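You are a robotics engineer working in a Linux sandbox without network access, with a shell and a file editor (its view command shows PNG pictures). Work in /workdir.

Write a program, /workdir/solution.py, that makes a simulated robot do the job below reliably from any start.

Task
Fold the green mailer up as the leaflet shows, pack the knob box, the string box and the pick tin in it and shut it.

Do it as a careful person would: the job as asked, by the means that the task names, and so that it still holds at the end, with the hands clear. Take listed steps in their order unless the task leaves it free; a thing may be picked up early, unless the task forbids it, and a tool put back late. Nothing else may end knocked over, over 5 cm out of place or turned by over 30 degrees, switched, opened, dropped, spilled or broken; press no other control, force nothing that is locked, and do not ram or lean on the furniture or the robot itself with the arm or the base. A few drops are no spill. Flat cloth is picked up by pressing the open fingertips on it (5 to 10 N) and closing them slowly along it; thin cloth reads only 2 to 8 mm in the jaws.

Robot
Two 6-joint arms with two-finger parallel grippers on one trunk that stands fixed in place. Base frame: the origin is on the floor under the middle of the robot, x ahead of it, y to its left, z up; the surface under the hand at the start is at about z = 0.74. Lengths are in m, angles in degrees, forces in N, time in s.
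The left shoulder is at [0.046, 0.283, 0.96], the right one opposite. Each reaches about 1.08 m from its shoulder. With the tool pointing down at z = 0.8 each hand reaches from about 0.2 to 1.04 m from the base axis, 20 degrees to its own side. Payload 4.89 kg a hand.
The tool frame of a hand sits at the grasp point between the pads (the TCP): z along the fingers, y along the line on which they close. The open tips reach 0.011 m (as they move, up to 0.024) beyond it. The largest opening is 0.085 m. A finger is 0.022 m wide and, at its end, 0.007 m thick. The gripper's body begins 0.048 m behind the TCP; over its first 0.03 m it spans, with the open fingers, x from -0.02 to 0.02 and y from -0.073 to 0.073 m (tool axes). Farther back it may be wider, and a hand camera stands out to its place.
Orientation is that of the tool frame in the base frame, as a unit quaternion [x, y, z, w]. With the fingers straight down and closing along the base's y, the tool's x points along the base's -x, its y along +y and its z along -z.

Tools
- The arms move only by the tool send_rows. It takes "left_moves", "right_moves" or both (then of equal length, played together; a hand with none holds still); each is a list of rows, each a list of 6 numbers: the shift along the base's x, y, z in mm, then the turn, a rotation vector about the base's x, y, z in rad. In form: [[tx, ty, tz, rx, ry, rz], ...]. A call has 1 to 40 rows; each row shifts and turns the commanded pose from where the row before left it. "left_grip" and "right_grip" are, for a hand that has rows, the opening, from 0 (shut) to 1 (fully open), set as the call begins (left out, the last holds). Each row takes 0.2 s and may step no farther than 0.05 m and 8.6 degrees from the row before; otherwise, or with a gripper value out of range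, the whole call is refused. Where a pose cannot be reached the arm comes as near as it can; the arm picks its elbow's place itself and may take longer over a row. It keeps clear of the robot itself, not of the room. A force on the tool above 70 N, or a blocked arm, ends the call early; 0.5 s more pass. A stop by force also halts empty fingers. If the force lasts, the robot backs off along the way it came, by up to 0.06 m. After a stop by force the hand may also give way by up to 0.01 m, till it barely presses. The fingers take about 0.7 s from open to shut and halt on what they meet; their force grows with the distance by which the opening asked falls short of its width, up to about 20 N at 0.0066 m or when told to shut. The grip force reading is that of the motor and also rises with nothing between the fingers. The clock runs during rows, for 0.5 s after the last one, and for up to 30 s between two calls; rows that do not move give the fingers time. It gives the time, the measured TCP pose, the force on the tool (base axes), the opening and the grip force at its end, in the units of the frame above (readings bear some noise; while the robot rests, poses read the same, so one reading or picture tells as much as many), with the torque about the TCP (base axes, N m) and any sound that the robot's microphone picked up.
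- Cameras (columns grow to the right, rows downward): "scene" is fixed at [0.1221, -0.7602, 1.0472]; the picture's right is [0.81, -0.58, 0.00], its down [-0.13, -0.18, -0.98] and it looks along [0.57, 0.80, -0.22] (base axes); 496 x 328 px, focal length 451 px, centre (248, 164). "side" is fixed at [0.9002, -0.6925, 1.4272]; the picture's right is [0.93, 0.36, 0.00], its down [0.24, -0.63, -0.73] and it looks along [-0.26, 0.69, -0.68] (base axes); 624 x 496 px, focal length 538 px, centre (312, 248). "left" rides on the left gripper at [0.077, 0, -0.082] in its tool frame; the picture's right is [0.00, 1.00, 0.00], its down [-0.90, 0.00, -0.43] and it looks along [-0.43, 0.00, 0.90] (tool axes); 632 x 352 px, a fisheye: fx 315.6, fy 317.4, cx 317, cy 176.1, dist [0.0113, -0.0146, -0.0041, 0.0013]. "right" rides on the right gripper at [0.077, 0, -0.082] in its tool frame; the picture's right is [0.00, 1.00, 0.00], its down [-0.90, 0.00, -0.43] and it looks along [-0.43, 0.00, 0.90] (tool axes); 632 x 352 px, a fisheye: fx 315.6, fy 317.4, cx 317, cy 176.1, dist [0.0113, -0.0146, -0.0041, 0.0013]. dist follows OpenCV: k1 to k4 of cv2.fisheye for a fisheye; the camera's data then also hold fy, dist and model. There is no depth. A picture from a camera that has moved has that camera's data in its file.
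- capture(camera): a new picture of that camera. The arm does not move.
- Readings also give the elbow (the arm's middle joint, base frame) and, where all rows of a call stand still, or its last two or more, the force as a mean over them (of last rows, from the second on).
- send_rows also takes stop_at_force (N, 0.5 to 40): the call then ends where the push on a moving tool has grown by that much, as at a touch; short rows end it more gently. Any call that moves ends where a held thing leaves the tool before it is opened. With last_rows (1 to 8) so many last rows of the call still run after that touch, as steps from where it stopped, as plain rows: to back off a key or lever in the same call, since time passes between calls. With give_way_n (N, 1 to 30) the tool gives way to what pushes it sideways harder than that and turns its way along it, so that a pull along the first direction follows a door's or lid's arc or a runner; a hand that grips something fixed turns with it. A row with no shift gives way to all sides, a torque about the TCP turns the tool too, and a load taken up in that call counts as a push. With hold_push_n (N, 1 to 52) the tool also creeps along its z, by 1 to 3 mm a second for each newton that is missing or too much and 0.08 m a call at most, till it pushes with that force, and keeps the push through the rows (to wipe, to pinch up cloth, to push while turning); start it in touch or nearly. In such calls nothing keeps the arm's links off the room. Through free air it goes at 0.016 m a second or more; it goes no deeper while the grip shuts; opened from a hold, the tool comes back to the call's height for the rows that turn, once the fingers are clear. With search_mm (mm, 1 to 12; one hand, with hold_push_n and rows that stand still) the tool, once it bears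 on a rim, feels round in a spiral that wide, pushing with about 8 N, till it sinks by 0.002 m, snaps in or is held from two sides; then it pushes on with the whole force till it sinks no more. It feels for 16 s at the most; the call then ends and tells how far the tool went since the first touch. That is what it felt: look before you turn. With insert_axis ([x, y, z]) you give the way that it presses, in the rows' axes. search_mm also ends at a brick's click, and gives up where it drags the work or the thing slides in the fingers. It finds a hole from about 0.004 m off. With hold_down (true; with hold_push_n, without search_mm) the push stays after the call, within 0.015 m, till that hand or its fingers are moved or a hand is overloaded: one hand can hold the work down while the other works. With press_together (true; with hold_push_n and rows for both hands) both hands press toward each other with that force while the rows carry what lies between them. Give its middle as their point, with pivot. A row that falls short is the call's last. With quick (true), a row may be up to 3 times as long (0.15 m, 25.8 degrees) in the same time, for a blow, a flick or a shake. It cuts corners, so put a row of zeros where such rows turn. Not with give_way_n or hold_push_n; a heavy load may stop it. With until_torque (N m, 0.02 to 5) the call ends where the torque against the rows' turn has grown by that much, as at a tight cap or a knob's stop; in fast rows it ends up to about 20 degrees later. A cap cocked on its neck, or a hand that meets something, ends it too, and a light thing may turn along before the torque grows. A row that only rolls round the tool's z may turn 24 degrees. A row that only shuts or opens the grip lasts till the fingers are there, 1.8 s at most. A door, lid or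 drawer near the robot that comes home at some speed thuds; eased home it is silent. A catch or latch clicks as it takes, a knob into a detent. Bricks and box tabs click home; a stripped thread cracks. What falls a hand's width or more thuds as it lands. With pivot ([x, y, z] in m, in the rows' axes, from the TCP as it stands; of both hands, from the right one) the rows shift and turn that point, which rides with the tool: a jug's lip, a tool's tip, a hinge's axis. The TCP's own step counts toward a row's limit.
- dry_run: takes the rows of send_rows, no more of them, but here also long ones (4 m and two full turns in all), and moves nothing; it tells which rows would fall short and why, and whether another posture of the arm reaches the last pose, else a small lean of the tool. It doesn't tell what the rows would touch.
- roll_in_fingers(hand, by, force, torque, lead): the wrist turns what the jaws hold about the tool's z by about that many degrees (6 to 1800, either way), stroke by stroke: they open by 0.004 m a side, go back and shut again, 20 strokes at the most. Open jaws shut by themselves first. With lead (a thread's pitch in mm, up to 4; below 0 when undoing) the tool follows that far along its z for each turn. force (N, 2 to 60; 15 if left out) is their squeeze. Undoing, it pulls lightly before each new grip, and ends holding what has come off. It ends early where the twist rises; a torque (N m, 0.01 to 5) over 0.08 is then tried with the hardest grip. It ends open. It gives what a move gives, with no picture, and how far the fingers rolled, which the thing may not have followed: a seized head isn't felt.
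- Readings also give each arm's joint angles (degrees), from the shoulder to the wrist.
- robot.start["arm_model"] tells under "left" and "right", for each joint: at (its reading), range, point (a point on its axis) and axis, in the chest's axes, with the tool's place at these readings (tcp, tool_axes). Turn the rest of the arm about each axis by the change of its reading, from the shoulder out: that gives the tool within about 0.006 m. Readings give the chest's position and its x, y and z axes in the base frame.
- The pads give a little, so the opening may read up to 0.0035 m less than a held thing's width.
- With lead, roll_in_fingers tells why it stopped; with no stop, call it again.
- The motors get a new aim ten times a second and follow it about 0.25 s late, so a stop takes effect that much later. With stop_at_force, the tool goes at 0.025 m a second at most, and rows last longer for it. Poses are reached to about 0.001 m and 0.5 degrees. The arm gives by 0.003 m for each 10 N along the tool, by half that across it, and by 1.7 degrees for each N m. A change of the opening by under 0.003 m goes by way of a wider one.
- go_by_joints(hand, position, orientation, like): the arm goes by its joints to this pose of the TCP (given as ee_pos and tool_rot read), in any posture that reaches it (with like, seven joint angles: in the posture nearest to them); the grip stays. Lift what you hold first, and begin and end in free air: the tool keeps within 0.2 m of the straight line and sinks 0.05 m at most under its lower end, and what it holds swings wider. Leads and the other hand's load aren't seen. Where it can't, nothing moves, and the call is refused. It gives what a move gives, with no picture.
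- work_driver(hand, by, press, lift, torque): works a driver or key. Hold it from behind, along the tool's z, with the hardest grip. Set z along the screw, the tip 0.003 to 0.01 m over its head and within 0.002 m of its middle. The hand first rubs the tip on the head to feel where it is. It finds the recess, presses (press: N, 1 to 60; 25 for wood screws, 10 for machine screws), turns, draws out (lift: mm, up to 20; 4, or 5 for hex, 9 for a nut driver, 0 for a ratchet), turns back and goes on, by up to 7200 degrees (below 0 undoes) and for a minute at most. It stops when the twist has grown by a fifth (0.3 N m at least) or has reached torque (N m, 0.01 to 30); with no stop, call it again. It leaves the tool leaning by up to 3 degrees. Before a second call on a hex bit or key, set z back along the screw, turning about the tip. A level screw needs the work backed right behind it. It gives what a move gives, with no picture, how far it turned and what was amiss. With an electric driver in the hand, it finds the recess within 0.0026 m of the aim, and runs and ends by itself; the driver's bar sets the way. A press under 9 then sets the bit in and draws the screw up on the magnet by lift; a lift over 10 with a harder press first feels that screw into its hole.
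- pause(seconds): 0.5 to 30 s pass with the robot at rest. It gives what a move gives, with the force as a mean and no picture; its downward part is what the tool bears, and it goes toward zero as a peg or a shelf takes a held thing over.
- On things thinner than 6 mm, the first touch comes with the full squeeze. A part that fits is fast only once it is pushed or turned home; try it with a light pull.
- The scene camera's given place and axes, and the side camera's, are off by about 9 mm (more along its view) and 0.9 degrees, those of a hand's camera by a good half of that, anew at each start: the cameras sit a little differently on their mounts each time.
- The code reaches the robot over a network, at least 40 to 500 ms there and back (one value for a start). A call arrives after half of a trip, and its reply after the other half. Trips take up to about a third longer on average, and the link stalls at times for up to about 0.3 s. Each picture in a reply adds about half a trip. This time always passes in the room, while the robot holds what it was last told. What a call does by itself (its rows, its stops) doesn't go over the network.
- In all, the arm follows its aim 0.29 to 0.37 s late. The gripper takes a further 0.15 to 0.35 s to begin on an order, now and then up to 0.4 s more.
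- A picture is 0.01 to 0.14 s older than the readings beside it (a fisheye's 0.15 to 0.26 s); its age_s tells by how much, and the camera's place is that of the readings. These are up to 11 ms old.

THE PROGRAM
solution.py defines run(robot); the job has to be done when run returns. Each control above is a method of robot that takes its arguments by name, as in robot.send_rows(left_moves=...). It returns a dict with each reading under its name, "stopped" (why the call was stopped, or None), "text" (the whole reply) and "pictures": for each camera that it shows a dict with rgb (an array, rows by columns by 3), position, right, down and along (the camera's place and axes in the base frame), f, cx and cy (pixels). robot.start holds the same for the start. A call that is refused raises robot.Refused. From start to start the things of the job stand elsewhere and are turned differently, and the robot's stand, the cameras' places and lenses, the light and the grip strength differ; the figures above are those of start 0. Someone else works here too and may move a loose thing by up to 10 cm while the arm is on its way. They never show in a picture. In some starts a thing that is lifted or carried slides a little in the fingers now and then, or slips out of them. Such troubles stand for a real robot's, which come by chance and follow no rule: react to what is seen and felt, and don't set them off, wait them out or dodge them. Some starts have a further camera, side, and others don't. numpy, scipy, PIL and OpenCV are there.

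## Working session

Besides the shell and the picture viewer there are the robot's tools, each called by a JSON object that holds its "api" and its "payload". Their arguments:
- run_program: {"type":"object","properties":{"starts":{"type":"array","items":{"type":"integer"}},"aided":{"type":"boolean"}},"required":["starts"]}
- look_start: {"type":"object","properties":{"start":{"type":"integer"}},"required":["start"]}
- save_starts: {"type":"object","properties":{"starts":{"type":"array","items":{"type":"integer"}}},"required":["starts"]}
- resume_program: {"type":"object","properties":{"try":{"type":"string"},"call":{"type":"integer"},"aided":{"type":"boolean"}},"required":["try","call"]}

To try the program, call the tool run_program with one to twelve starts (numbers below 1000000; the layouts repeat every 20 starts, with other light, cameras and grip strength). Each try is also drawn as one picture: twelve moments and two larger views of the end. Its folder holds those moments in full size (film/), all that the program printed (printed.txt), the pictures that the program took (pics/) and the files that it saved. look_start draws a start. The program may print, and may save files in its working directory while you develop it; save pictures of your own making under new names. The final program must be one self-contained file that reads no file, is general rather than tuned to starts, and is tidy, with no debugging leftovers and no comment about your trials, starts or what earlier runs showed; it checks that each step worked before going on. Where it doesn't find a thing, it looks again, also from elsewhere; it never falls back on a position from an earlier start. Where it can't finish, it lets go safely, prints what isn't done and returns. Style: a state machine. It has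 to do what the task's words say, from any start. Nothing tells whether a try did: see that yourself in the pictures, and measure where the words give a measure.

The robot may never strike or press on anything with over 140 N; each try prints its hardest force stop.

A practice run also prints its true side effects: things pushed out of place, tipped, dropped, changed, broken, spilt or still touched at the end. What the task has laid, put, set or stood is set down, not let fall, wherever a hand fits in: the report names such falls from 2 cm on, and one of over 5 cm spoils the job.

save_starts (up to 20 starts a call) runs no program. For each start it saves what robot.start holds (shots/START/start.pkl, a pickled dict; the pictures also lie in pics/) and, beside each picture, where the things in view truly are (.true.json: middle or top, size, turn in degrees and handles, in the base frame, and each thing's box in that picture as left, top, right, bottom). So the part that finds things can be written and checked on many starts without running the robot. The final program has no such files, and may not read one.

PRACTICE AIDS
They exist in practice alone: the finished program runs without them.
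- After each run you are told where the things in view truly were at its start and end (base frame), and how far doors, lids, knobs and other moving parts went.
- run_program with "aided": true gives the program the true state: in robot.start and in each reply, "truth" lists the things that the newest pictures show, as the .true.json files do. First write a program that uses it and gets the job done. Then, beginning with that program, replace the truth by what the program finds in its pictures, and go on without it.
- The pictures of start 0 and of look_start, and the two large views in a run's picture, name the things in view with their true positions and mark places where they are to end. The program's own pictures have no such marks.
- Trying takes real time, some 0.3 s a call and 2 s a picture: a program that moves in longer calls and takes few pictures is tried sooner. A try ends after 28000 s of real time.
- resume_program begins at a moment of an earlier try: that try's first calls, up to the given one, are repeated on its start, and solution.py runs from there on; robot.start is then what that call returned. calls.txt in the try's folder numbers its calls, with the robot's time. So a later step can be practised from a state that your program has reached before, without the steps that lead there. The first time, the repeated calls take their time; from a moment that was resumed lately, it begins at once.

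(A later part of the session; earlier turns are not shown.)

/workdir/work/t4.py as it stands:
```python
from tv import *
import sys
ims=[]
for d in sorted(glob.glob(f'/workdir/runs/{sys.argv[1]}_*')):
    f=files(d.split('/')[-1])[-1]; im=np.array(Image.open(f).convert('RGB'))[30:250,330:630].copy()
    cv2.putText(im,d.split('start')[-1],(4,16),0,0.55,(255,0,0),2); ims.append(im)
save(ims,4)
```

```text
truly, parts that move: green mailer right front ear turns from 90 (shut) to 0 (open) degrees: -0 at the start, -67.9 to 165.6 on the way, 89.4 at the end; green mailer front wall turns from 90 (shut) to 0 (open) degrees: 0 at the start, 0 to 158.1 on the way, 90.1 at the end; green mailer right outer wall turns from 90 (shut) to 0 (open) degrees: -0 at the start, -0.2 to 90.4 on the way, 89.5 at the end; green mailer right wall top turns from 90 (shut) to 0 (open) degrees: -0 at the start, -0.6 to 99 on the way, 91.1 at the end; green mailer right inner wall turns from 90 (shut) to 0 (open) degrees: -0 at the start, -0 to 111.2 on the way, 88.2 at the end; green mailer left front ear turns from 90 (shut) to 0 (open) degrees: -0 at the start, -67.9 to 165.5 on the way, 89.4 at the end; green mailer left wall top turns from 90 (shut) to 0 (open) degrees: -0 at the start, -0.3 to 98 on the way, 89.6 at the end; green mailer left outer wall turns from 90 (shut) to 0 (open) degrees: -0 at the start, -0.2 to 90.4 on the way, 89.5 at the end
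Could not pack the knob box: the knob box left the fingers.
The mailer is folded, packed and shut.

start 1109: the program ran to its end; ended at 1220 s after 525 calls; force stops 0; side effects: none; picture: runs/054_start1109/film.png
truly, at the start (base frame, m): green mailer middle [0.539, -0.17, 0.741], turned 50.0 degrees; knob box middle [0.555, 0.136, 0.751], turned -38.0 degrees; green mailer inside top [0.536, -0.168, 0.743], turned 50.0 degrees; string box middle [0.799, 0.172, 0.749], turned -91.0 degrees; pick tin middle [0.726, 0.119, 0.748], turned -3.0 degrees; green mailer front wall middle [0.601, -0.223, 0.741], turned to 0.0 degrees (shut 90.0, open 0.0); tailpiece middle [0.61, 0.32, 0.746], turned -93.0 degrees; green mailer left front ear middle [0.524, -0.312, 0.741], turned to -0.0 degrees (shut 90.0, open 0.0); thumbwheel middle [0.74, 0.31, 0.765], turned -90.0 degrees; thumbwheel middle [0.78, 0.31, 0.765], turned -90.0 degrees; saddle bridge middle [0.61, 0.383, 0.747], turned -87.0 degrees; green mailer right front ear middle [0.676, -0.133, 0.741], turned to -0.0 degrees (shut 90.0, open 0.0); leaflet middle [0.912, -0.134, 0.888], turned -91.0 degrees; dome knob middle [0.71, 0.383, 0.749], turned -90.0 degrees; thumbwheel block middle [0.78, 0.31, 0.754], turned -90.0 degrees; switch tip middle [0.82, 0.31, 0.763], turned -90.0 degrees
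truly, at the end (base frame, m): green mailer middle [0.484, -0.13, 0.741], turned -84.0 degrees; knob box middle [0.491, -0.125, 0.754], turned 6.0 degrees; green mailer inside top [0.488, -0.13, 0.743], turned -84.0 degrees; string box middle [0.491, -0.177, 0.752], turned 3.0 degrees; pick tin middle [0.489, -0.083, 0.751], turned 6.0 degrees; green mailer right wall top middle [0.494, -0.225, 0.802], turned to 92.5 degrees (shut 90.0, open 0.0); green mailer left wall top middle [0.474, -0.036, 0.803], turned to 85.6 degrees (shut 90.0, open 0.0); green mailer right front ear middle [0.465, -0.228, 0.771], turned to 89.4 degrees (shut 90.0, open 0.0); green mailer right outer wall middle [0.494, -0.228, 0.772], turned to 89.6 degrees (shut 90.0, open 0.0); green mailer left front ear middle [0.445, -0.039, 0.771], turned to 89.4 degrees (shut 90.0, open 0.0); green mailer left outer wall middle [0.474, -0.032, 0.772], turned to 89.6 degrees (shut 90.0, open 0.0); green mailer right lid wing middle [0.494, -0.216, 0.778], turned to 92.3 degrees (shut 90.0, open 0.0); green mailer right inner wall middle [0.494, -0.221, 0.773], turned to 86.9 degrees (shut 90.0, open 0.0); green mailer left inner wall middle [0.475, -0.039, 0.773], turned to 93.7 degrees (shut 90.0, open 0.0); green mailer left lid wing middle [0.477, -0.045, 0.778], turned to 94.1 degrees (shut 90.0, open 0.0); green mailer right back ear middle [0.522, -0.222, 0.77], turned to 89.5 degrees (shut 90.0, open 0.0)
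truly, parts that move: green mailer front wall turns from 90 (shut) to 0 (open) degrees: 0 at the start, 0 to 158.4 on the way, 89.2 at the end; green mailer left front ear turns from 90 (shut) to 0 (open) degrees: -0 at the start, -69 to 165.8 on the way, 89.4 at the end; green mailer right front ear turns from 90 (shut) to 0 (open) degrees: -0 at the start, -69 to 167.7 on the way, 89.4 at the end; green mailer left wall top turns from 90 (shut) to 0 (open) degrees: -0 at the start, -0.2 to 99.1 on the way, 85.6 at the end; green mailer left outer wall turns from 90 (shut) to 0 (open) degrees: -0 at the start, -0.2 to 90.5 on the way, 89.6 at the end; green mailer left inner wall turns from 90 (shut) to 0 (open) degrees: -0 at the start, -0 to 109.7 on the way, 93.7 at the end; green mailer left back ear turns from 90 (shut) to 0 (open) degrees: 0 at the start, -59.2 to 168.5 on the way, 89.5 at the end; green mailer right lid wing turns from 90 (shut) to 0 (open) degrees: 0 at the start, -0.1 to 163.1 on the way, 92.3 at the end
The mailer is folded, packed and shut.

start 1111: the program ran to its end; ended at 1112 s after 514 calls; force stops 0; side effects: none; picture: runs/054_start1111/film.png
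truly, at the start (base frame, m): green mailer middle [0.57, -0.145, 0.741], turned -150.0 degrees; knob box middle [0.459, 0.082, 0.751], turned -58.0 degrees; green mailer inside top [0.572, -0.149, 0.743], turned -150.0 degrees; string box middle [0.572, 0.17, 0.749], turned 167.0 degrees; pick tin middle [0.79, 0.1, 0.748], turned 7.0 degrees; green mailer right lid wing middle [0.557, -0.341, 0.741], turned to 0.0 degrees (shut 90.0, open 0.0); green mailer right back ear middle [0.509, -0.274, 0.741], turned to 0.0 degrees (shut 90.0, open 0.0); green mailer lid middle [0.652, -0.286, 0.741], turned to -0.0 degrees (shut 90.0, open 0.0); green mailer back wall middle [0.611, -0.216, 0.741], turned to -0.0 degrees (shut 90.0, open 0.0); green mailer tuck flap middle [0.69, -0.352, 0.741], turned to -0.0 degrees (shut 90.0, open 0.0); green mailer right outer wall middle [0.458, -0.211, 0.741], turned to -0.0 degrees (shut 90.0, open 0.0); green mailer right wall top middle [0.429, -0.228, 0.741], turned to -0.0 degrees (shut 90.0, open 0.0); green mailer right inner wall middle [0.401, -0.244, 0.741], turned to -0.0 degrees (shut 90.0, open 0.0); green mailer left lid wing middle [0.746, -0.23, 0.741], turned to 0.0 degrees (shut 90.0, open 0.0); green mailer left back ear middle [0.712, -0.156, 0.741], turned to 0.0 degrees (shut 90.0, open 0.0); tailpiece middle [0.61, 0.27, 0.746], turned -93.0 degrees
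truly, at the end (base frame, m): green mailer middle [0.496, -0.162, 0.741], turned -85.0 degrees; knob box middle [0.5, -0.157, 0.754], turned 3.0 degrees; green mailer inside top [0.5, -0.162, 0.743], turned -85.0 degrees; string box middle [0.506, -0.206, 0.752], turned -178.0 degrees; pick tin middle [0.5, -0.114, 0.751], turned 3.0 degrees; green mailer right wall top middle [0.504, -0.257, 0.803], turned to 86.8 degrees (shut 90.0, open 0.0); green mailer left wall top middle [0.488, -0.067, 0.803], turned to 86.3 degrees (shut 90.0, open 0.0); green mailer right front ear middle [0.475, -0.259, 0.771], turned to 89.4 degrees (shut 90.0, open 0.0); green mailer right outer wall middle [0.504, -0.26, 0.772], turned to 89.6 degrees (shut 90.0, open 0.0); green mailer right inner wall middle [0.504, -0.253, 0.773], turned to 92.5 degrees (shut 90.0, open 0.0); green mailer left front ear middle [0.459, -0.07, 0.771], turned to 89.4 degrees (shut 90.0, open 0.0); green mailer right lid wing middle [0.505, -0.248, 0.778], turned to 93.1 degrees (shut 90.0, open 0.0); green mailer left outer wall middle [0.488, -0.064, 0.772], turned to 89.6 degrees (shut 90.0, open 0.0); green mailer left inner wall middle [0.489, -0.071, 0.773], turned to 93.0 degrees (shut 90.0, open 0.0); green mailer left lid wing middle [0.49, -0.076, 0.778], turned to 91.4 degrees (shut 90.0, open 0.0); green mailer right back ear middle [0.532, -0.255, 0.77], turned to 89.5 degrees (shut 90.0, open 0.0)
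truly, parts that move: green mailer right lid wing turns from 90 (shut) to 0 (open) degrees: 0 at the start, -0.1 to 164.6 on the way, 93.1 at the end; green mailer right back ear turns from 90 (shut) to 0 (open) degrees: 0 at the start, -66.9 to 172 on the way, 89.5 at the end; green mailer lid turns from 90 (shut) to 0 (open) degrees: -0 at the start, -14.6 to 91.4 on the way, 91.2 at the end; green mailer back wall turns from 90 (shut) to 0 (open) degrees: -0 at the start, -0.1 to 159.3 on the way, 91.2 at the end; green mailer tuck flap turns from 90 (shut) to 0 (open) degrees: -0 at the start, -0 to 120.3 on the way, 88.4 at the end; green mailer right outer wall turns from 90 (shut) to 0 (open) degrees: -0 at the start, -0.2 to 90.4 on the way, 89.6 at the end; green mailer right wall top turns from 90 (shut) to 0 (open) degrees: -0 at the start, -0.4 to 98.8 on the way, 86.8 at the end; green mailer right inner wall turns from 90 (shut) to 0 (open) degrees: -0 at the start, -0 to 111.1 on the way, 92.5 at the end
The mailer is folded, packed and shut.

start 1114: the program ran to its end; ended at 1078 s after 505 calls; force stops 0; side effects: none; picture: runs/054_start1114/film.png
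truly, at the start (base frame, m): green mailer middle [0.493, -0.163, 0.741], turned -82.0 degrees; knob box middle [0.46, 0.191, 0.751], turned -141.0 degrees; green mailer inside top [0.497, -0.163, 0.743], turned -82.0 degrees; string box middle [0.725, 0.044, 0.749], turned 26.0 degrees; pick tin middle [0.622, 0.09, 0.748], turned 115.0 degrees; green mailer right back ear middle [0.589, -0.268, 0.741], turned to 0.0 degrees (shut 90.0, open 0.0); green mailer right outer wall middle [0.511, -0.291, 0.741], turned to -0.0 degrees (shut 90.0, open 0.0); green mailer right lid wing middle [0.669, -0.248, 0.741], turned to 0.0 degrees (shut 90.0, open 0.0); green mailer back wall middle [0.574, -0.152, 0.741], turned to -0.0 degrees (shut 90.0, open 0.0); green mailer right wall top middle [0.516, -0.325, 0.741], turned to -0.0 degrees (shut 90.0, open 0.0); green mailer lid middle [0.653, -0.14, 0.741], turned to -0.0 degrees (shut 90.0, open 0.0); green mailer right inner wall middle [0.52, -0.357, 0.741], turned to -0.0 degrees (shut 90.0, open 0.0); green mailer right front ear middle [0.43, -0.291, 0.741], turned to -0.0 degrees (shut 90.0, open 0.0); tailpiece middle [0.61, 0.22, 0.746], turned -93.0 degrees; saddle bridge middle [0.61, 0.283, 0.747], turned -87.0 degrees; green mailer front wall middle [0.412, -0.175, 0.741], turned to 0.0 degrees (shut 90.0, open 0.0)
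truly, at the end (base frame, m): green mailer middle [0.495, -0.221, 0.741], turned -86.0 degrees; knob box middle [0.501, -0.216, 0.754], turned -176.0 degrees; green mailer inside top [0.499, -0.221, 0.743], turned -86.0 degrees; string box middle [0.504, -0.267, 0.752], turned 2.0 degrees; pick tin middle [0.498, -0.174, 0.751], turned -176.0 degrees; green mailer right wall top middle [0.502, -0.316, 0.802], turned to 90.6 degrees (shut 90.0, open 0.0); green mailer left wall top middle [0.487, -0.126, 0.803], turned to 87.7 degrees (shut 90.0, open 0.0); green mailer right front ear middle [0.473, -0.318, 0.771], turned to 89.4 degrees (shut 90.0, open 0.0); green mailer right outer wall middle [0.502, -0.319, 0.772], turned to 89.5 degrees (shut 90.0, open 0.0); green mailer right lid wing middle [0.502, -0.307, 0.778], turned to 92.2 degrees (shut 90.0, open 0.0); green mailer right inner wall middle [0.502, -0.312, 0.773], turned to 88.8 degrees (shut 90.0, open 0.0); green mailer left front ear middle [0.458, -0.129, 0.771], turned to 89.9 degrees (shut 90.0, open 0.0); green mailer left outer wall middle [0.487, -0.123, 0.772], turned to 89.6 degrees (shut 90.0, open 0.0); green mailer left lid wing middle [0.489, -0.135, 0.778], turned to 91.1 degrees (shut 90.0, open 0.0); green mailer left inner wall middle [0.487, -0.13, 0.773], turned to 91.7 degrees (shut 90.0, open 0.0); green mailer right back ear middle [0.53, -0.314, 0.77], turned to 89.5 degrees (shut 90.0, open 0.0)
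truly, parts that move: green mailer right back ear turns from 90 (shut) to 0 (open) degrees: 0 at the start, -57.7 to 166.3 on the way, 89.5 at the end; green mailer right outer wall turns from 90 (shut) to 0 (open) degrees: -0 at the start, -0.2 to 90.4 on the way, 89.5 at the end; green mailer right lid wing turns from 90 (shut) to 0 (open) degrees: 0 at the start, 0 to 164.1 on the way, 92.2 at the end; green mailer back wall turns from 90 (shut) to 0 (open) degrees: -0 at the start, -0 to 157 on the way, 91.2 at the end; green mailer right wall top turns from 90 (shut) to 0 (open) degrees: -0 at the start, -0.2 to 99.3 on the way, 90.6 at the end; green mailer lid turns from 90 (shut) to 0 (open) degrees: -0 at the start, -10.2 to 90.9 on the way, 90.8 at the end; green mailer right inner wall turns from 90 (shut) to 0 (open) degrees: -0 at the start, -0 to 109.9 on the way, 88.8 at the end; green mailer right front ear turns from 90 (shut) to 0 (open) degrees: -0 at the start, -68.1 to 167 on the way, 89.4 at the end
Could not pack the string box: the string box left the fingers.
The mailer is folded, packed and shut.

start 1116: the program ran to its end; ended at 1072 s after 519 calls; force stops 0; side effects: none; picture: runs/054_start1116/film.png
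truly, at the start (base frame, m): green mailer middle [0.48, -0.156, 0.741], turned -81.0 degrees; knob box middle [0.541, 0.128, 0.751], turned 80.0 degrees; green mailer inside top [0.484, -0.156, 0.743], turned -81.0 degrees; string box middle [0.64, 0.177, 0.749], turned 0.0 degrees; pick tin middle [0.421, 0.128, 0.748], turned 144.0 degrees; thumbwheel middle [0.69, 0.26, 0.765], turned -90.0 degrees; thumbwheel middle [0.73, 0.26, 0.765], turned -90.0 degrees; switch tip middle [0.77, 0.26, 0.763], turned -90.0 degrees; thumbwheel block middle [0.73, 0.26, 0.754], turned -90.0 degrees; dome knob middle [0.718, 0.333, 0.749], turned -90.0 degrees; dome knob middle [0.66, 0.333, 0.749], turned -90.0 degrees; green mailer back wall middle [0.561, -0.143, 0.741], turned to -0.0 degrees (shut 90.0, open 0.0); dome knob middle [0.776, 0.333, 0.749], turned -90.0 degrees; green mailer right back ear middle [0.578, -0.26, 0.741], turned to 0.0 degrees (shut 90.0, open 0.0); green mailer right outer wall middle [0.5, -0.284, 0.741], turned to -0.0 degrees (shut 90.0, open 0.0); green mailer lid middle [0.641, -0.131, 0.741], turned to -0.0 degrees (shut 90.0, open 0.0)
truly, at the end (base frame, m): green mailer middle [0.485, -0.163, 0.741], turned -84.0 degrees; knob box middle [0.489, -0.158, 0.754], turned -175.0 degrees; green mailer inside top [0.489, -0.163, 0.743], turned -84.0 degrees; string box middle [0.495, -0.209, 0.752], turned 3.0 degrees; pick tin middle [0.483, -0.116, 0.751], turned -175.0 degrees; green mailer right wall top middle [0.495, -0.258, 0.803], turned to 87.2 degrees (shut 90.0, open 0.0); green mailer left wall top middle [0.475, -0.068, 0.803], turned to 86.2 degrees (shut 90.0, open 0.0); green mailer right front ear middle [0.466,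 -0.261, 0.771], turned to 89.4 degrees (shut 90.0, open 0.0); green mailer right outer wall middle [0.496, -0.261, 0.772], turned to 89.5 degrees (shut 90.0, open 0.0); green mailer left outer wall middle [0.475, -0.065, 0.772], turned to 89.6 degrees (shut 90.0, open 0.0); green mailer left front ear middle [0.446, -0.072, 0.771], turned to 89.8 degrees (shut 90.0, open 0.0); green mailer right inner wall middle [0.495, -0.254, 0.773], turned to 92.1 degrees (shut 90.0, open 0.0); green mailer right lid wing middle [0.495, -0.248, 0.778], turned to 92.9 degrees (shut 90.0, open 0.0); green mailer left inner wall middle [0.475, -0.072, 0.773], turned to 93.1 degrees (shut 90.0, open 0.0); green mailer left lid wing middle [0.477, -0.077, 0.779], turned to 92.3 degrees (shut 90.0, open 0.0); green mailer right back ear middle [0.523, -0.255, 0.77], turned to 89.5 degrees (shut 90.0, open 0.0)
truly, parts that move: green mailer back wall turns from 90 (shut) to 0 (open) degrees: -0 at the start, -0 to 159.7 on the way, 91.2 at the end; green mailer right back ear turns from 90 (shut) to 0 (open) degrees: 0 at the start, -68.9 to 169.2 on the way, 89.5 at the end; green mailer right outer wall turns from 90 (shut) to 0 (open) degrees: -0 at the start, -0.2 to 90.4 on the way, 89.5 at the end; green mailer lid turns from 90 (shut) to 0 (open) degrees: -0 at the start, -14.8 to 90.8 on the way, 90.7 at the end; green mailer right front ear turns from 90 (shut) to 0 (open) degrees: -0 at the start, -65.4 to 171.8 on the way, 89.4 at the end; green mailer left inner wall turns from 90 (shut) to 0 (open) degrees: -0 at the start, -0 to 109.9 on the way, 93.1 at the end; green mailer right wall top turns from 90 (shut) to 0 (open) degrees: -0 at the start, -0.7 to 98.2 on the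 way, 87.2 at the end; green mailer left wall top turns from 90 (shut) to 0 (open) degrees: -0 at the start, -0.2 to 98.3 on the way, 86.2 at the end
The mailer is folded, packed and shut.

start 1117: the program ran to its end; ended at 1150 s after 541 calls; force stops 1, the hardest at 70 N; side effects: none; picture: runs/054_start1117/film.png
truly, at the start (base frame, m): green mailer middle [0.486, -0.126, 0.741], turned 13.0 degrees; knob box middle [0.678, 0.069, 0.751], turned 173.0 degrees; green mailer inside top [0.485, -0.122, 0.743], turned 13.0 degrees; string box middle [0.489, 0.221, 0.749], turned 135.0 degrees; pick tin middle [0.734, 0.208, 0.748], turned -152.0 degrees; green mailer tuck flap middle [0.433, 0.107, 0.741], turned to -0.0 degrees (shut 90.0, open 0.0); tailpiece middle [0.56, 0.32, 0.746], turned -93.0 degrees; green mailer right lid wing middle [0.557, 0.057, 0.741], turned to 0.0 degrees (shut 90.0, open 0.0); green mailer front wall middle [0.504, -0.206, 0.741], turned to 0.0 degrees (shut 90.0, open 0.0); thumbwheel middle [0.69, 0.31, 0.765], turned -90.0 degrees; green mailer lid middle [0.45, 0.032, 0.741], turned to -0.0 degrees (shut 90.0, open 0.0); green mailer right front ear middle [0.618, -0.179, 0.741], turned to -0.0 degrees (shut 90.0, open 0.0); saddle bridge middle [0.56, 0.383, 0.747], turned -87.0 degrees; green mailer left front ear middle [0.389, -0.231, 0.741], turned to -0.0 degrees (shut 90.0, open 0.0); thumbwheel middle [0.73, 0.31, 0.765], turned -90.0 degrees; green mailer right outer wall middle [0.612, -0.097, 0.741], turned to -0.0 degrees (shut 90.0, open 0.0)
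truly, at the end (base frame, m): green mailer middle [0.492, -0.131, 0.741], turned -84.0 degrees; knob box middle [0.497, -0.125, 0.754], turned -173.0 degrees; green mailer inside top [0.496, -0.13, 0.743], turned -84.0 degrees; string box middle [0.503, -0.173, 0.752], turned -177.0 degrees; pick tin middle [0.493, -0.083, 0.751], turned -173.0 degrees; green mailer right wall top middle [0.502, -0.226, 0.802], turned to 92.3 degrees (shut 90.0, open 0.0); green mailer left wall top middle [0.483, -0.036, 0.803], turned to 85.6 degrees (shut 90.0, open 0.0); green mailer right front ear middle [0.472, -0.228, 0.771], turned to 89.4 degrees (shut 90.0, open 0.0); green mailer left front ear middle [0.453, -0.039, 0.771], turned to 89.4 degrees (shut 90.0, open 0.0); green mailer right outer wall middle [0.502, -0.229, 0.772], turned to 89.6 degrees (shut 90.0, open 0.0); green mailer left outer wall middle [0.482, -0.033, 0.772], turned to 89.6 degrees (shut 90.0, open 0.0); green mailer left lid wing middle [0.484, -0.045, 0.779], turned to 90.9 degrees (shut 90.0, open 0.0); green mailer left inner wall middle [0.483, -0.04, 0.773], turned to 93.8 degrees (shut 90.0, open 0.0); green mailer right inner wall middle [0.501, -0.222, 0.773], turned to 87.0 degrees (shut 90.0, open 0.0); green mailer right lid wing middle [0.501, -0.215, 0.779], turned to 95.8 degrees (shut 90.0, open 0.0); green mailer left back ear middle [0.511, -0.033, 0.77], turned to 89.5 degrees (shut 90.0, open 0.0)
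truly, parts that move: green mailer tuck flap turns from 90 (shut) to 0 (open) degrees: -0 at the start, -0 to 115.1 on the way, 89.5 at the end; green mailer right lid wing turns from 90 (shut) to 0 (open) degrees: 0 at the start, 0 to 170.1 on the way, 95.8 at the end; green mailer front wall turns from 90 (shut) to 0 (open) degrees: 0 at the start, 0 to 157.5 on the way, 89.1 at the end; green mailer lid turns from 90 (shut) to 0 (open) degrees: -0 at the start, -12.9 to 90.2 on the way, 90.1 at the end; green mailer right front ear turns from 90 (shut) to 0 (open) degrees: -0 at the start, -65.9 to 171.8 on the way, 89.4 at the end; green mailer left front ear turns from 90 (shut) to 0 (open) degrees: -0 at the start, -65.9 to 167.5 on the way, 89.4 at the end; green mailer right outer wall turns from 90 (shut) to 0 (open) degrees: -0 at the start, -0.2 to 90 on the way, 89.6 at the end; green mailer back wall turns from 90 (shut) to 0 (open) degrees: -0 at the start, -0.1 to 158.6 on the way, 91.2 at the end
Could not turn the mailer to the robot: a move was stopped (stopped in row 35 (right hand): the force on the tool passed its limit at 70 N (the readings are from after the stop); the commanded pose is now the measured one).
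Could not make room for the lid's wings: the mailer cannot be made out.
The mailer is folded, packed and shut.

start 1106: the program ran to its end; ended at 1266 s after 524 calls; force stops 0; side effects: none; picture: runs/054_start1106/film.png
truly, at the start (base frame, m): green mailer middle [0.66, -0.083, 0.741], turned 71.0 degrees; knob box middle [0.459, 0.192, 0.751], turned -141.0 degrees; green mailer inside top [0.656, -0.082, 0.743], turned 71.0 degrees; string box middle [0.489, 0.293, 0.749], turned -105.0 degrees; pick tin middle [0.725, 0.19, 0.748], turned -100.0 degrees; tailpiece middle [0.56, 0.37, 0.746], turned -93.0 degrees; green mailer left outer wall middle [0.618, -0.205, 0.741], turned to -0.0 degrees (shut 90.0, open 0.0); green mailer left wall top middle [0.607, -0.237, 0.741], turned to -0.0 degrees (shut 90.0, open 0.0); green mailer left back ear middle [0.546, -0.168, 0.741], turned to 0.0 degrees (shut 90.0, open 0.0); green mailer left inner wall middle [0.597, -0.268, 0.741], turned to -0.0 degrees (shut 90.0, open 0.0); thumbwheel middle [0.69, 0.36, 0.765], turned -90.0 degrees; green mailer left front ear middle [0.698, -0.22, 0.741], turned to -0.0 degrees (shut 90.0, open 0.0); saddle bridge middle [0.56, 0.433, 0.747], turned -87.0 degrees; green mailer left lid wing middle [0.471, -0.134, 0.741], turned to 0.0 degrees (shut 90.0, open 0.0); green mailer back wall middle [0.582, -0.057, 0.741], turned to -0.0 degrees (shut 90.0, open 0.0); thumbwheel middle [0.73, 0.36, 0.765], turned -90.0 degrees
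truly, at the end (base frame, m): green mailer middle [0.476, -0.076, 0.741], turned -84.0 degrees; knob box middle [0.482, -0.07, 0.754], turned -174.0 degrees; green mailer inside top [0.48, -0.075, 0.743], turned -84.0 degrees; string box middle [0.485, -0.119, 0.752], turned -177.0 degrees; pick tin middle [0.477, -0.027, 0.751], turned 7.0 degrees; green mailer right wall top middle [0.486, -0.17, 0.803], turned to 88.5 degrees (shut 90.0, open 0.0); green mailer left wall top middle [0.466, 0.019, 0.803], turned to 86.3 degrees (shut 90.0, open 0.0); green mailer right front ear middle [0.457, -0.173, 0.771], turned to 89.4 degrees (shut 90.0, open 0.0); green mailer right outer wall middle [0.486, -0.174, 0.772], turned to 89.5 degrees (shut 90.0, open 0.0); green mailer left front ear middle [0.437, 0.016, 0.771], turned to 89.4 degrees (shut 90.0, open 0.0); green mailer right inner wall middle [0.486, -0.167, 0.773], turned to 90.8 degrees (shut 90.0, open 0.0); green mailer left outer wall middle [0.466, 0.022, 0.772], turned to 89.6 degrees (shut 90.0, open 0.0); green mailer right lid wing middle [0.486, -0.161, 0.778], turned to 93.1 degrees (shut 90.0, open 0.0); green mailer left inner wall middle [0.467, 0.015, 0.773], turned to 93.0 degrees (shut 90.0, open 0.0); green mailer left lid wing middle [0.468, 0.01, 0.778], turned to 93.4 degrees (shut 90.0, open 0.0); green mailer right back ear middle [0.514, -0.167, 0.77], turned to 89.5 degrees (shut 90.0, open 0.0)
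truly, parts that move: green mailer left outer wall turns from 90 (shut) to 0 (open) degrees: -0 at the start, -0.2 to 90.4 on the way, 89.6 at the end; green mailer left wall top turns from 90 (shut) to 0 (open) degrees: -0 at the start, -0.3 to 99.1 on the way, 86.3 at the end; green mailer left back ear turns from 90 (shut) to 0 (open) degrees: 0 at the start, -66.5 to 166.6 on the way, 89.5 at the end; green mailer left inner wall turns from 90 (shut) to 0 (open) degrees: -0 at the start, -0 to 110.9 on the way, 93 at the end; green mailer left front ear turns from 90 (shut) to 0 (open) degrees: -0 at the start, -67.3 to 166.2 on the way, 89.4 at the end; green mailer left lid wing turns from 90 (shut) to 0 (open) degrees: 0 at the start, -0.1 to 166.1 on the way, 93.4 at the end; green mailer back wall turns from 90 (shut) to 0 (open) degrees: -0 at the start, -0.2 to 159.1 on the way, 91.2 at the end; green mailer tuck flap turns from 90 (shut) to 0 (open) degrees: -0 at the start, -0 to 118.6 on the way, 88.4 at the end
The mailer is folded, packed and shut.

start 1107: the program ran to its end; ended at 1132 s after 501 calls; force stops 0; side effects: none; picture: runs/054_start1107/film.png
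truly, at the start (base frame, m): green mailer middle [0.524, -0.118, 0.741], turned 179.0 degrees; knob box middle [0.771, 0.133, 0.751], turned 107.0 degrees; green mailer inside top [0.524, -0.122, 0.743], turned 179.0 degrees; string box middle [0.52, 0.144, 0.749], turned -153.0 degrees; pick tin middle [0.62, 0.142, 0.748], turned 7.0 degrees; green mailer back wall middle [0.523, -0.201, 0.741], turned to -0.0 degrees (shut 90.0, open 0.0); green mailer left back ear middle [0.64, -0.202, 0.741], turned to 0.0 degrees (shut 90.0, open 0.0); green mailer lid middle [0.521, -0.281, 0.741], turned to -0.0 degrees (shut 90.0, open 0.0); green mailer left outer wall middle [0.653, -0.121, 0.741], turned to -0.0 degrees (shut 90.0, open 0.0); green mailer right back ear middle [0.405, -0.197, 0.741], turned to 0.0 degrees (shut 90.0, open 0.0); green mailer front wall middle [0.526, -0.037, 0.741], turned to 0.0 degrees (shut 90.0, open 0.0); green mailer left lid wing middle [0.63, -0.283, 0.741], turned to 0.0 degrees (shut 90.0, open 0.0); green mailer right outer wall middle [0.396, -0.116, 0.741], turned to -0.0 degrees (shut 90.0, open 0.0); green mailer left wall top middle [0.687, -0.122, 0.741], turned to -0.0 degrees (shut 90.0, open 0.0); green mailer right lid wing middle [0.412, -0.279, 0.741], turned to 0.0 degrees (shut 90.0, open 0.0); green mailer left front ear middle [0.644, -0.04, 0.741], turned to -0.0 degrees (shut 90.0, open 0.0)
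truly, at the end (base frame, m): green mailer middle [0.466, -0.135, 0.741], turned -87.0 degrees; knob box middle [0.472, -0.131, 0.754], turned -176.0 degrees; green mailer inside top [0.47, -0.135, 0.743], turned -87.0 degrees; string box middle [0.474, -0.18, 0.752], turned -180.0 degrees; pick tin middle [0.468, -0.088, 0.751], turned 4.0 degrees; green mailer right wall top middle [0.472, -0.231, 0.803], turned to 90.1 degrees (shut 90.0, open 0.0); green mailer left wall top middle [0.461, -0.04, 0.803], turned to 87.8 degrees (shut 90.0, open 0.0); green mailer right front ear middle [0.443, -0.232, 0.771], turned to 89.4 degrees (shut 90.0, open 0.0); green mailer right outer wall middle [0.472, -0.234, 0.772], turned to 89.5 degrees (shut 90.0, open 0.0); green mailer left front ear middle [0.431, -0.042, 0.771], turned to 89.5 degrees (shut 90.0, open 0.0); green mailer left outer wall middle [0.461, -0.037, 0.772], turned to 89.6 degrees (shut 90.0, open 0.0); green mailer right inner wall middle [0.472, -0.227, 0.773], turned to 89.3 degrees (shut 90.0, open 0.0); green mailer right lid wing middle [0.473, -0.221, 0.778], turned to 94.4 degrees (shut 90.0, open 0.0); green mailer left inner wall middle [0.461, -0.044, 0.773], turned to 91.5 degrees (shut 90.0, open 0.0); green mailer left lid wing middle [0.463, -0.049, 0.778], turned to 90.9 degrees (shut 90.0, open 0.0); green mailer right back ear middle [0.5, -0.229, 0.77], turned to 89.5 degrees (shut 90.0, open 0.0)
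truly, parts that move: green mailer back wall turns from 90 (shut) to 0 (open) degrees: -0 at the start, -0.1 to 157.4 on the way, 91.2 at the end; green mailer left back ear turns from 90 (shut) to 0 (open) degrees: 0 at the start, -59.6 to 165.3 on the way, 89.6 at the end; green mailer lid turns from 90 (shut) to 0 (open) degrees: -0 at the start, -11 to 91.4 on the way, 91.3 at the end; green mailer left outer wall turns from 90 (shut) to 0 (open) degrees: -0 at the start, -0.2 to 90.2 on the way, 89.6 at the end; green mailer right back ear turns from 90 (shut) to 0 (open) degrees: 0 at the start, -59.6 to 170.5 on the way, 89.5 at the end; green mailer front wall turns from 90 (shut) to 0 (open) degrees: 0 at the start, -0.2 to 158.1 on the way, 89.2 at the end; green mailer left lid wing turns from 90 (shut) to 0 (open) degrees: 0 at the start, 0 to 168.7 on the way, 90.9 at the end; green mailer right outer wall turns from 90 (shut) to 0 (open) degrees: -0 at the start, -0.1 to 90.5 on the way, 89.5 at the end
The mailer is folded, packed and shut.

start 1105: the program ran to its end; ended at 1077 s after 503 calls; force stops 0; side effects: none; picture: runs/054_start1105/film.png
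truly, at the start (base frame, m): green mailer middle [0.509, -0.044, 0.741], turned -144.0 degrees; knob box middle [0.568, 0.183, 0.751], turned -51.0 degrees; green mailer inside top [0.512, -0.047, 0.743], turned -144.0 degrees; string box middle [0.419, 0.13, 0.749], turned -63.0 degrees; pick tin middle [0.777, 0.044, 0.748], turned 73.0 degrees; green mailer right lid wing middle [0.517, -0.239, 0.741], turned to 0.0 degrees (shut 90.0, open 0.0); green mailer tuck flap middle [0.651, -0.236, 0.741], turned to -0.0 degrees (shut 90.0, open 0.0); green mailer lid middle [0.606, -0.174, 0.741], turned to -0.0 degrees (shut 90.0, open 0.0); green mailer right back ear middle [0.462, -0.178, 0.741], turned to 0.0 degrees (shut 90.0, open 0.0); green mailer back wall middle [0.558, -0.11, 0.741], turned to -0.0 degrees (shut 90.0, open 0.0); green mailer left lid wing middle [0.694, -0.11, 0.741], turned to 0.0 degrees (shut 90.0, open 0.0); dome knob middle [0.66, 0.333, 0.749], turned -90.0 degrees; thumbwheel middle [0.69, 0.26, 0.765], turned -90.0 degrees; thumbwheel middle [0.73, 0.26, 0.765], turned -90.0 degrees; dome knob middle [0.718, 0.333, 0.749], turned -90.0 degrees; saddle bridge middle [0.56, 0.333, 0.747], turned -87.0 degrees
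truly, at the end (base frame, m): green mailer middle [0.48, -0.118, 0.741], turned -87.0 degrees; knob box middle [0.487, -0.112, 0.754], turned 1.0 degrees; green mailer inside top [0.484, -0.118, 0.743], turned -87.0 degrees; string box middle [0.49, -0.162, 0.752], turned 1.0 degrees; pick tin middle [0.487, -0.069, 0.751], turned 1.0 degrees; green mailer right wall top middle [0.486, -0.214, 0.802], turned to 91.9 degrees (shut 90.0, open 0.0); green mailer left wall top middle [0.475, -0.023, 0.803], turned to 87.9 degrees (shut 90.0, open 0.0); green mailer right front ear middle [0.456, -0.215, 0.771], turned to 89.4 degrees (shut 90.0, open 0.0); green mailer right outer wall middle [0.486, -0.217, 0.772], turned to 89.6 degrees (shut 90.0, open 0.0); green mailer left front ear middle [0.446, -0.025, 0.771], turned to 89.4 degrees (shut 90.0, open 0.0); green mailer left outer wall middle [0.475, -0.02, 0.772], turned to 89.5 degrees (shut 90.0, open 0.0); green mailer right lid wing middle [0.486, -0.205, 0.778], turned to 91.0 degrees (shut 90.0, open 0.0); green mailer right inner wall middle [0.486, -0.21, 0.773], turned to 87.4 degrees (shut 90.0, open 0.0); green mailer left inner wall middle [0.475, -0.027, 0.773], turned to 91.4 degrees (shut 90.0, open 0.0); green mailer left lid wing middle [0.477, -0.033, 0.778], turned to 92.9 degrees (shut 90.0, open 0.0); green mailer right back ear middle [0.514, -0.212, 0.77], turned to 89.5 degrees (shut 90.0, open 0.0)
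truly, parts that move: green mailer right lid wing turns from 90 (shut) to 0 (open) degrees: 0 at the start, -0.1 to 162.2 on the way, 91 at the end; green mailer tuck flap turns from 90 (shut) to 0 (open) degrees: -0 at the start, -0 to 120.3 on the way, 88.4 at the end; green mailer lid turns from 90 (shut) to 0 (open) degrees: -0 at the start, -8.8 to 91.4 on the way, 91.2 at the end; green mailer right back ear turns from 90 (shut) to 0 (open) degrees: 0 at the start, -55.2 to 171.9 on the way, 89.5 at the end; green mailer back wall turns from 90 (shut) to 0 (open) degrees: -0 at the start, -0.1 to 156.3 on the way, 91.2 at the end; green mailer left lid wing turns from 90 (shut) to 0 (open) degrees: 0 at the start, 0 to 165.6 on the way, 92.9 at the end; green mailer front wall turns from 90 (shut) to 0 (open) degrees: 0 at the start, 0 to 157.9 on the way, 89.2 at the end; green mailer right inner wall turns from 90 (shut) to 0 (open) degrees: -0 at the start, -0 to 111.3 on the way, 87.4 at the end
The mailer is folded, packed and shut.

start 1113: the program ran to its end; ended at 768 s after 317 calls; force stops 0; side effects: none; picture: runs/054_start1113/film.png
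truly, at the start (base frame, m): green mailer middle [0.719, -0.035, 0.741], turned 131.0 degrees; knob box middle [0.537, 0.198, 0.751], turned -47.0 degrees; green mailer inside top [0.716, -0.038, 0.743], turned 131.0 degrees; string box middle [0.666, 0.298, 0.749], turned -81.0 degrees; pick tin middle [0.825, 0.222, 0.748], turned 112.0 degrees; green mailer lid middle [0.597, -0.143, 0.741], turned to -0.0 degrees (shut 90.0, open 0.0); green mailer tuck flap middle [0.539, -0.193, 0.741], turned to -0.0 degrees (shut 90.0, open 0.0); green mailer right lid wing middle [0.525, -0.06, 0.741], turned to 0.0 degrees (shut 90.0, open 0.0); green mailer back wall middle [0.657, -0.09, 0.741], turned to -0.0 degrees (shut 90.0, open 0.0); tailpiece middle [0.66, 0.37, 0.746], turned -93.0 degrees; green mailer right back ear middle [0.581, 0.0, 0.741], turned to 0.0 degrees (shut 90.0, open 0.0); green mailer left lid wing middle [0.669, -0.225, 0.741], turned to 0.0 degrees (shut 90.0, open 0.0); saddle bridge middle [0.66, 0.433, 0.747], turned -87.0 degrees; green mailer left back ear middle [0.736, -0.177, 0.741], turned to 0.0 degrees (shut 90.0, open 0.0); green mailer right outer wall middle [0.634, 0.062, 0.741], turned to -0.0 degrees (shut 90.0, open 0.0); green mailer right inner wall middle [0.59, 0.112, 0.741], turned to -0.0 degrees (shut 90.0, open 0.0)
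truly, at the end (base frame, m): green mailer middle [0.493, -0.063, 0.741], turned -87.0 degrees; knob box middle [0.56, 0.281, 0.751], turned 4.0 degrees; green mailer inside top [0.497, -0.062, 0.743], turned -87.0 degrees; string box middle [0.666, 0.298, 0.749], turned -81.0 degrees; pick tin middle [0.825, 0.222, 0.748], turned 112.0 degrees; green mailer right lid wing middle [0.553, -0.169, 0.852], turned to 0.4 degrees (shut 90.0, open 0.0); green mailer left lid wing middle [0.542, 0.049, 0.852], turned to 0.1 degrees (shut 90.0, open 0.0); green mailer right wall top middle [0.498, -0.158, 0.803], turned to 86.5 degrees (shut 90.0, open 0.0); green mailer left inner wall middle [0.483, 0.133, 0.742], turned to 0.0 degrees (shut 90.0, open 0.0); green mailer right front ear middle [0.469, -0.159, 0.771], turned to 89.4 degrees (shut 90.0, open 0.0); green mailer right outer wall middle [0.498, -0.161, 0.772], turned to 89.5 degrees (shut 90.0, open 0.0); green mailer left wall top middle [0.485, 0.1, 0.742], turned to 0.1 degrees (shut 90.0, open 0.0); green mailer right inner wall middle [0.497, -0.154, 0.773], turned to 92.8 degrees (shut 90.0, open 0.0); green mailer left front ear middle [0.459, 0.031, 0.771], turned to 88.7 degrees (shut 90.0, open 0.0); green mailer right back ear middle [0.527, -0.156, 0.771], turned to 89.4 degrees (shut 90.0, open 0.0); green mailer left outer wall middle [0.486, 0.066, 0.742], turned to 0.2 degrees (shut 90.0, open 0.0)
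truly, parts that move: green mailer lid turns from 90 (shut) to 0 (open) degrees: -0 at the start, -9.9 to 9.6 on the way, -0 at the end; green mailer tuck flap turns from 90 (shut) to 0 (open) degrees: -0 at the start, -0 to 89.7 on the way, 48.6 at the end; green mailer right lid wing turns from 90 (shut) to 0 (open) degrees: 0 at the start, -0.1 to 0.5 on the way, 0.4 at the end; green mailer back wall turns from 90 (shut) to 0 (open) degrees: -0 at the start, -0.1 to 157.1 on the way, 88.4 at the end; green mailer right back ear turns from 90 (shut) to 0 (open) degrees: 0 at the start, -58.6 to 163.9 on the way, 89.4 at the end; green mailer left lid wing turns from 90 (shut) to 0 (open) degrees: 0 at the start, 0 to 0.4 on the way, 0.1 at the end; green mailer left back ear turns from 90 (shut) to 0 (open) degrees: 0 at the start, -58.6 to 164.3 on the way, 90.4 at the end; green mailer right outer wall turns from 90 (shut) to 0 (open) degrees: -0 at the start, -0.2 to 90.4 on the way, 89.5 at the end
Could not lock the right side wall: the mailer cannot be made out.
Could not lock the right side wall: the mailer cannot be made out.
Could not lock the right side wall: the mailer cannot be made out.
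Could not lock the right side wall: the mailer cannot be made out.
Not done: lock the right side wall, lock the left side wall, pack the string box, pack the pick tin, pack the knob box, make room for the lid's wings, fold in the right wing, fold in the left wing, shut the lid.
```

```bash
cd /workdir/work; cp /workdir/solution.py bak/final_054.py; cp -r src bak/src_054; cat tv.py; ls /workdir/runs/054_start1113/pics | grep png | tail -24; python t4.py 054
```

```text
import glob,json,time,sys,numpy as np,cv2
from PIL import Image
np.set_printoptions(precision=1,suppress=True,linewidth=200)
for f in sorted(glob.glob('/workdir/work/src/p[0-4]*.py')): exec(compile(open(f).read(),f,'exec'))
def pic(f):
    d=json.load(open(f.replace('.png','.json'))); d['rgb']=np.array(Image.open(f).convert('RGB')); return d
def load(fs,mounts): return [View(pic(f),h,mounts[h]) for f in fs for h in HANDS if f.endswith(h+'.png')]
def files(run): return [f for f in sorted(glob.glob(f'/workdir/runs/{run}/pics/*.png'),key=lambda f:int(f.split('/')[-1].split('_')[0])) if '/000_' not in f and f.endswith(('left.png','right.png'))]
def draw(v,m,k=2):
    im=cv2.resize(v.rgb.clip(0,255).astype(np.uint8),None,fx=k,fy=k,interpolation=cv2.INTER_CUBIC)
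    o,l,p,n=v.mailer_edges(m.frames())
    if len(o):
        s,ok=v.green_ends(p,n,2.5)
        for q,a,b in zip(p,s,ok): cv2.circle(im,tuple(np.rint((q+.5)*k-.5).astype(int)),1,(255,255,255) if b and abs(a)<1.5 else (255,0,255),-1)
    return im
def save(ims,cols=2,out='/workdir/work/a.png'):
    ims=list(ims)+[np.zeros_like(ims[0])]*(-len(ims)%cols)
    Image.fromarray(np.vstack([np.hstack(ims[i:i+cols]) for i in range(0,len(ims),cols)])).save(out)
DEBUG=[]
def truth(s):
    seen={}
    for f in glob.glob(f"/workdir/shots/{s%20}/pics/*.true.json"):
        for t in json.load(open(f))["things"]:
            if "yaw" in t and "centre" in t: seen[t["name"]]=np.array([t["centre"][0]*1000,t["centre"][1]*1000,t["yaw"]])
    return seen
import pickle,re
def state(run,n):
    S=pickle.load(open(glob.glob(f'/workdir/runs/{run}/**/state_{n}.pkl',recursive=True)[0],'rb'))
    m=Mailer([0,0,0]); m.__dict__.update(S['mailer']); return m,S['d']['mounts']
def picof(run,call):
    L=[l.split()[:3] for l in open(f'/workdir/runs/{run}/log.txt') if re.match(r'\d+ PIC (left|right)',l)]
    h=[l[2] for l in L if int(l[0])==call][0]
    return [f for f in files(run) if f.endswith(h+'.png')][[int(l[0]) for l in L if l[2]==h].index(call)-len([l for l in L if l[2]==h])]
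223_right.png
234_right.png
235_right.png
236_right.png
241_right.png
242_right.png
246_right.png
252_left.png
258_left.png
263_left.png
265_left.png
269_left.png
273_right.png
281_right.png
289_right.png
303_right.png
338_right.png
340_right.png
344_right.png
346_right.png
350_right.png
352_right.png
357_right.png
359_right.png
```

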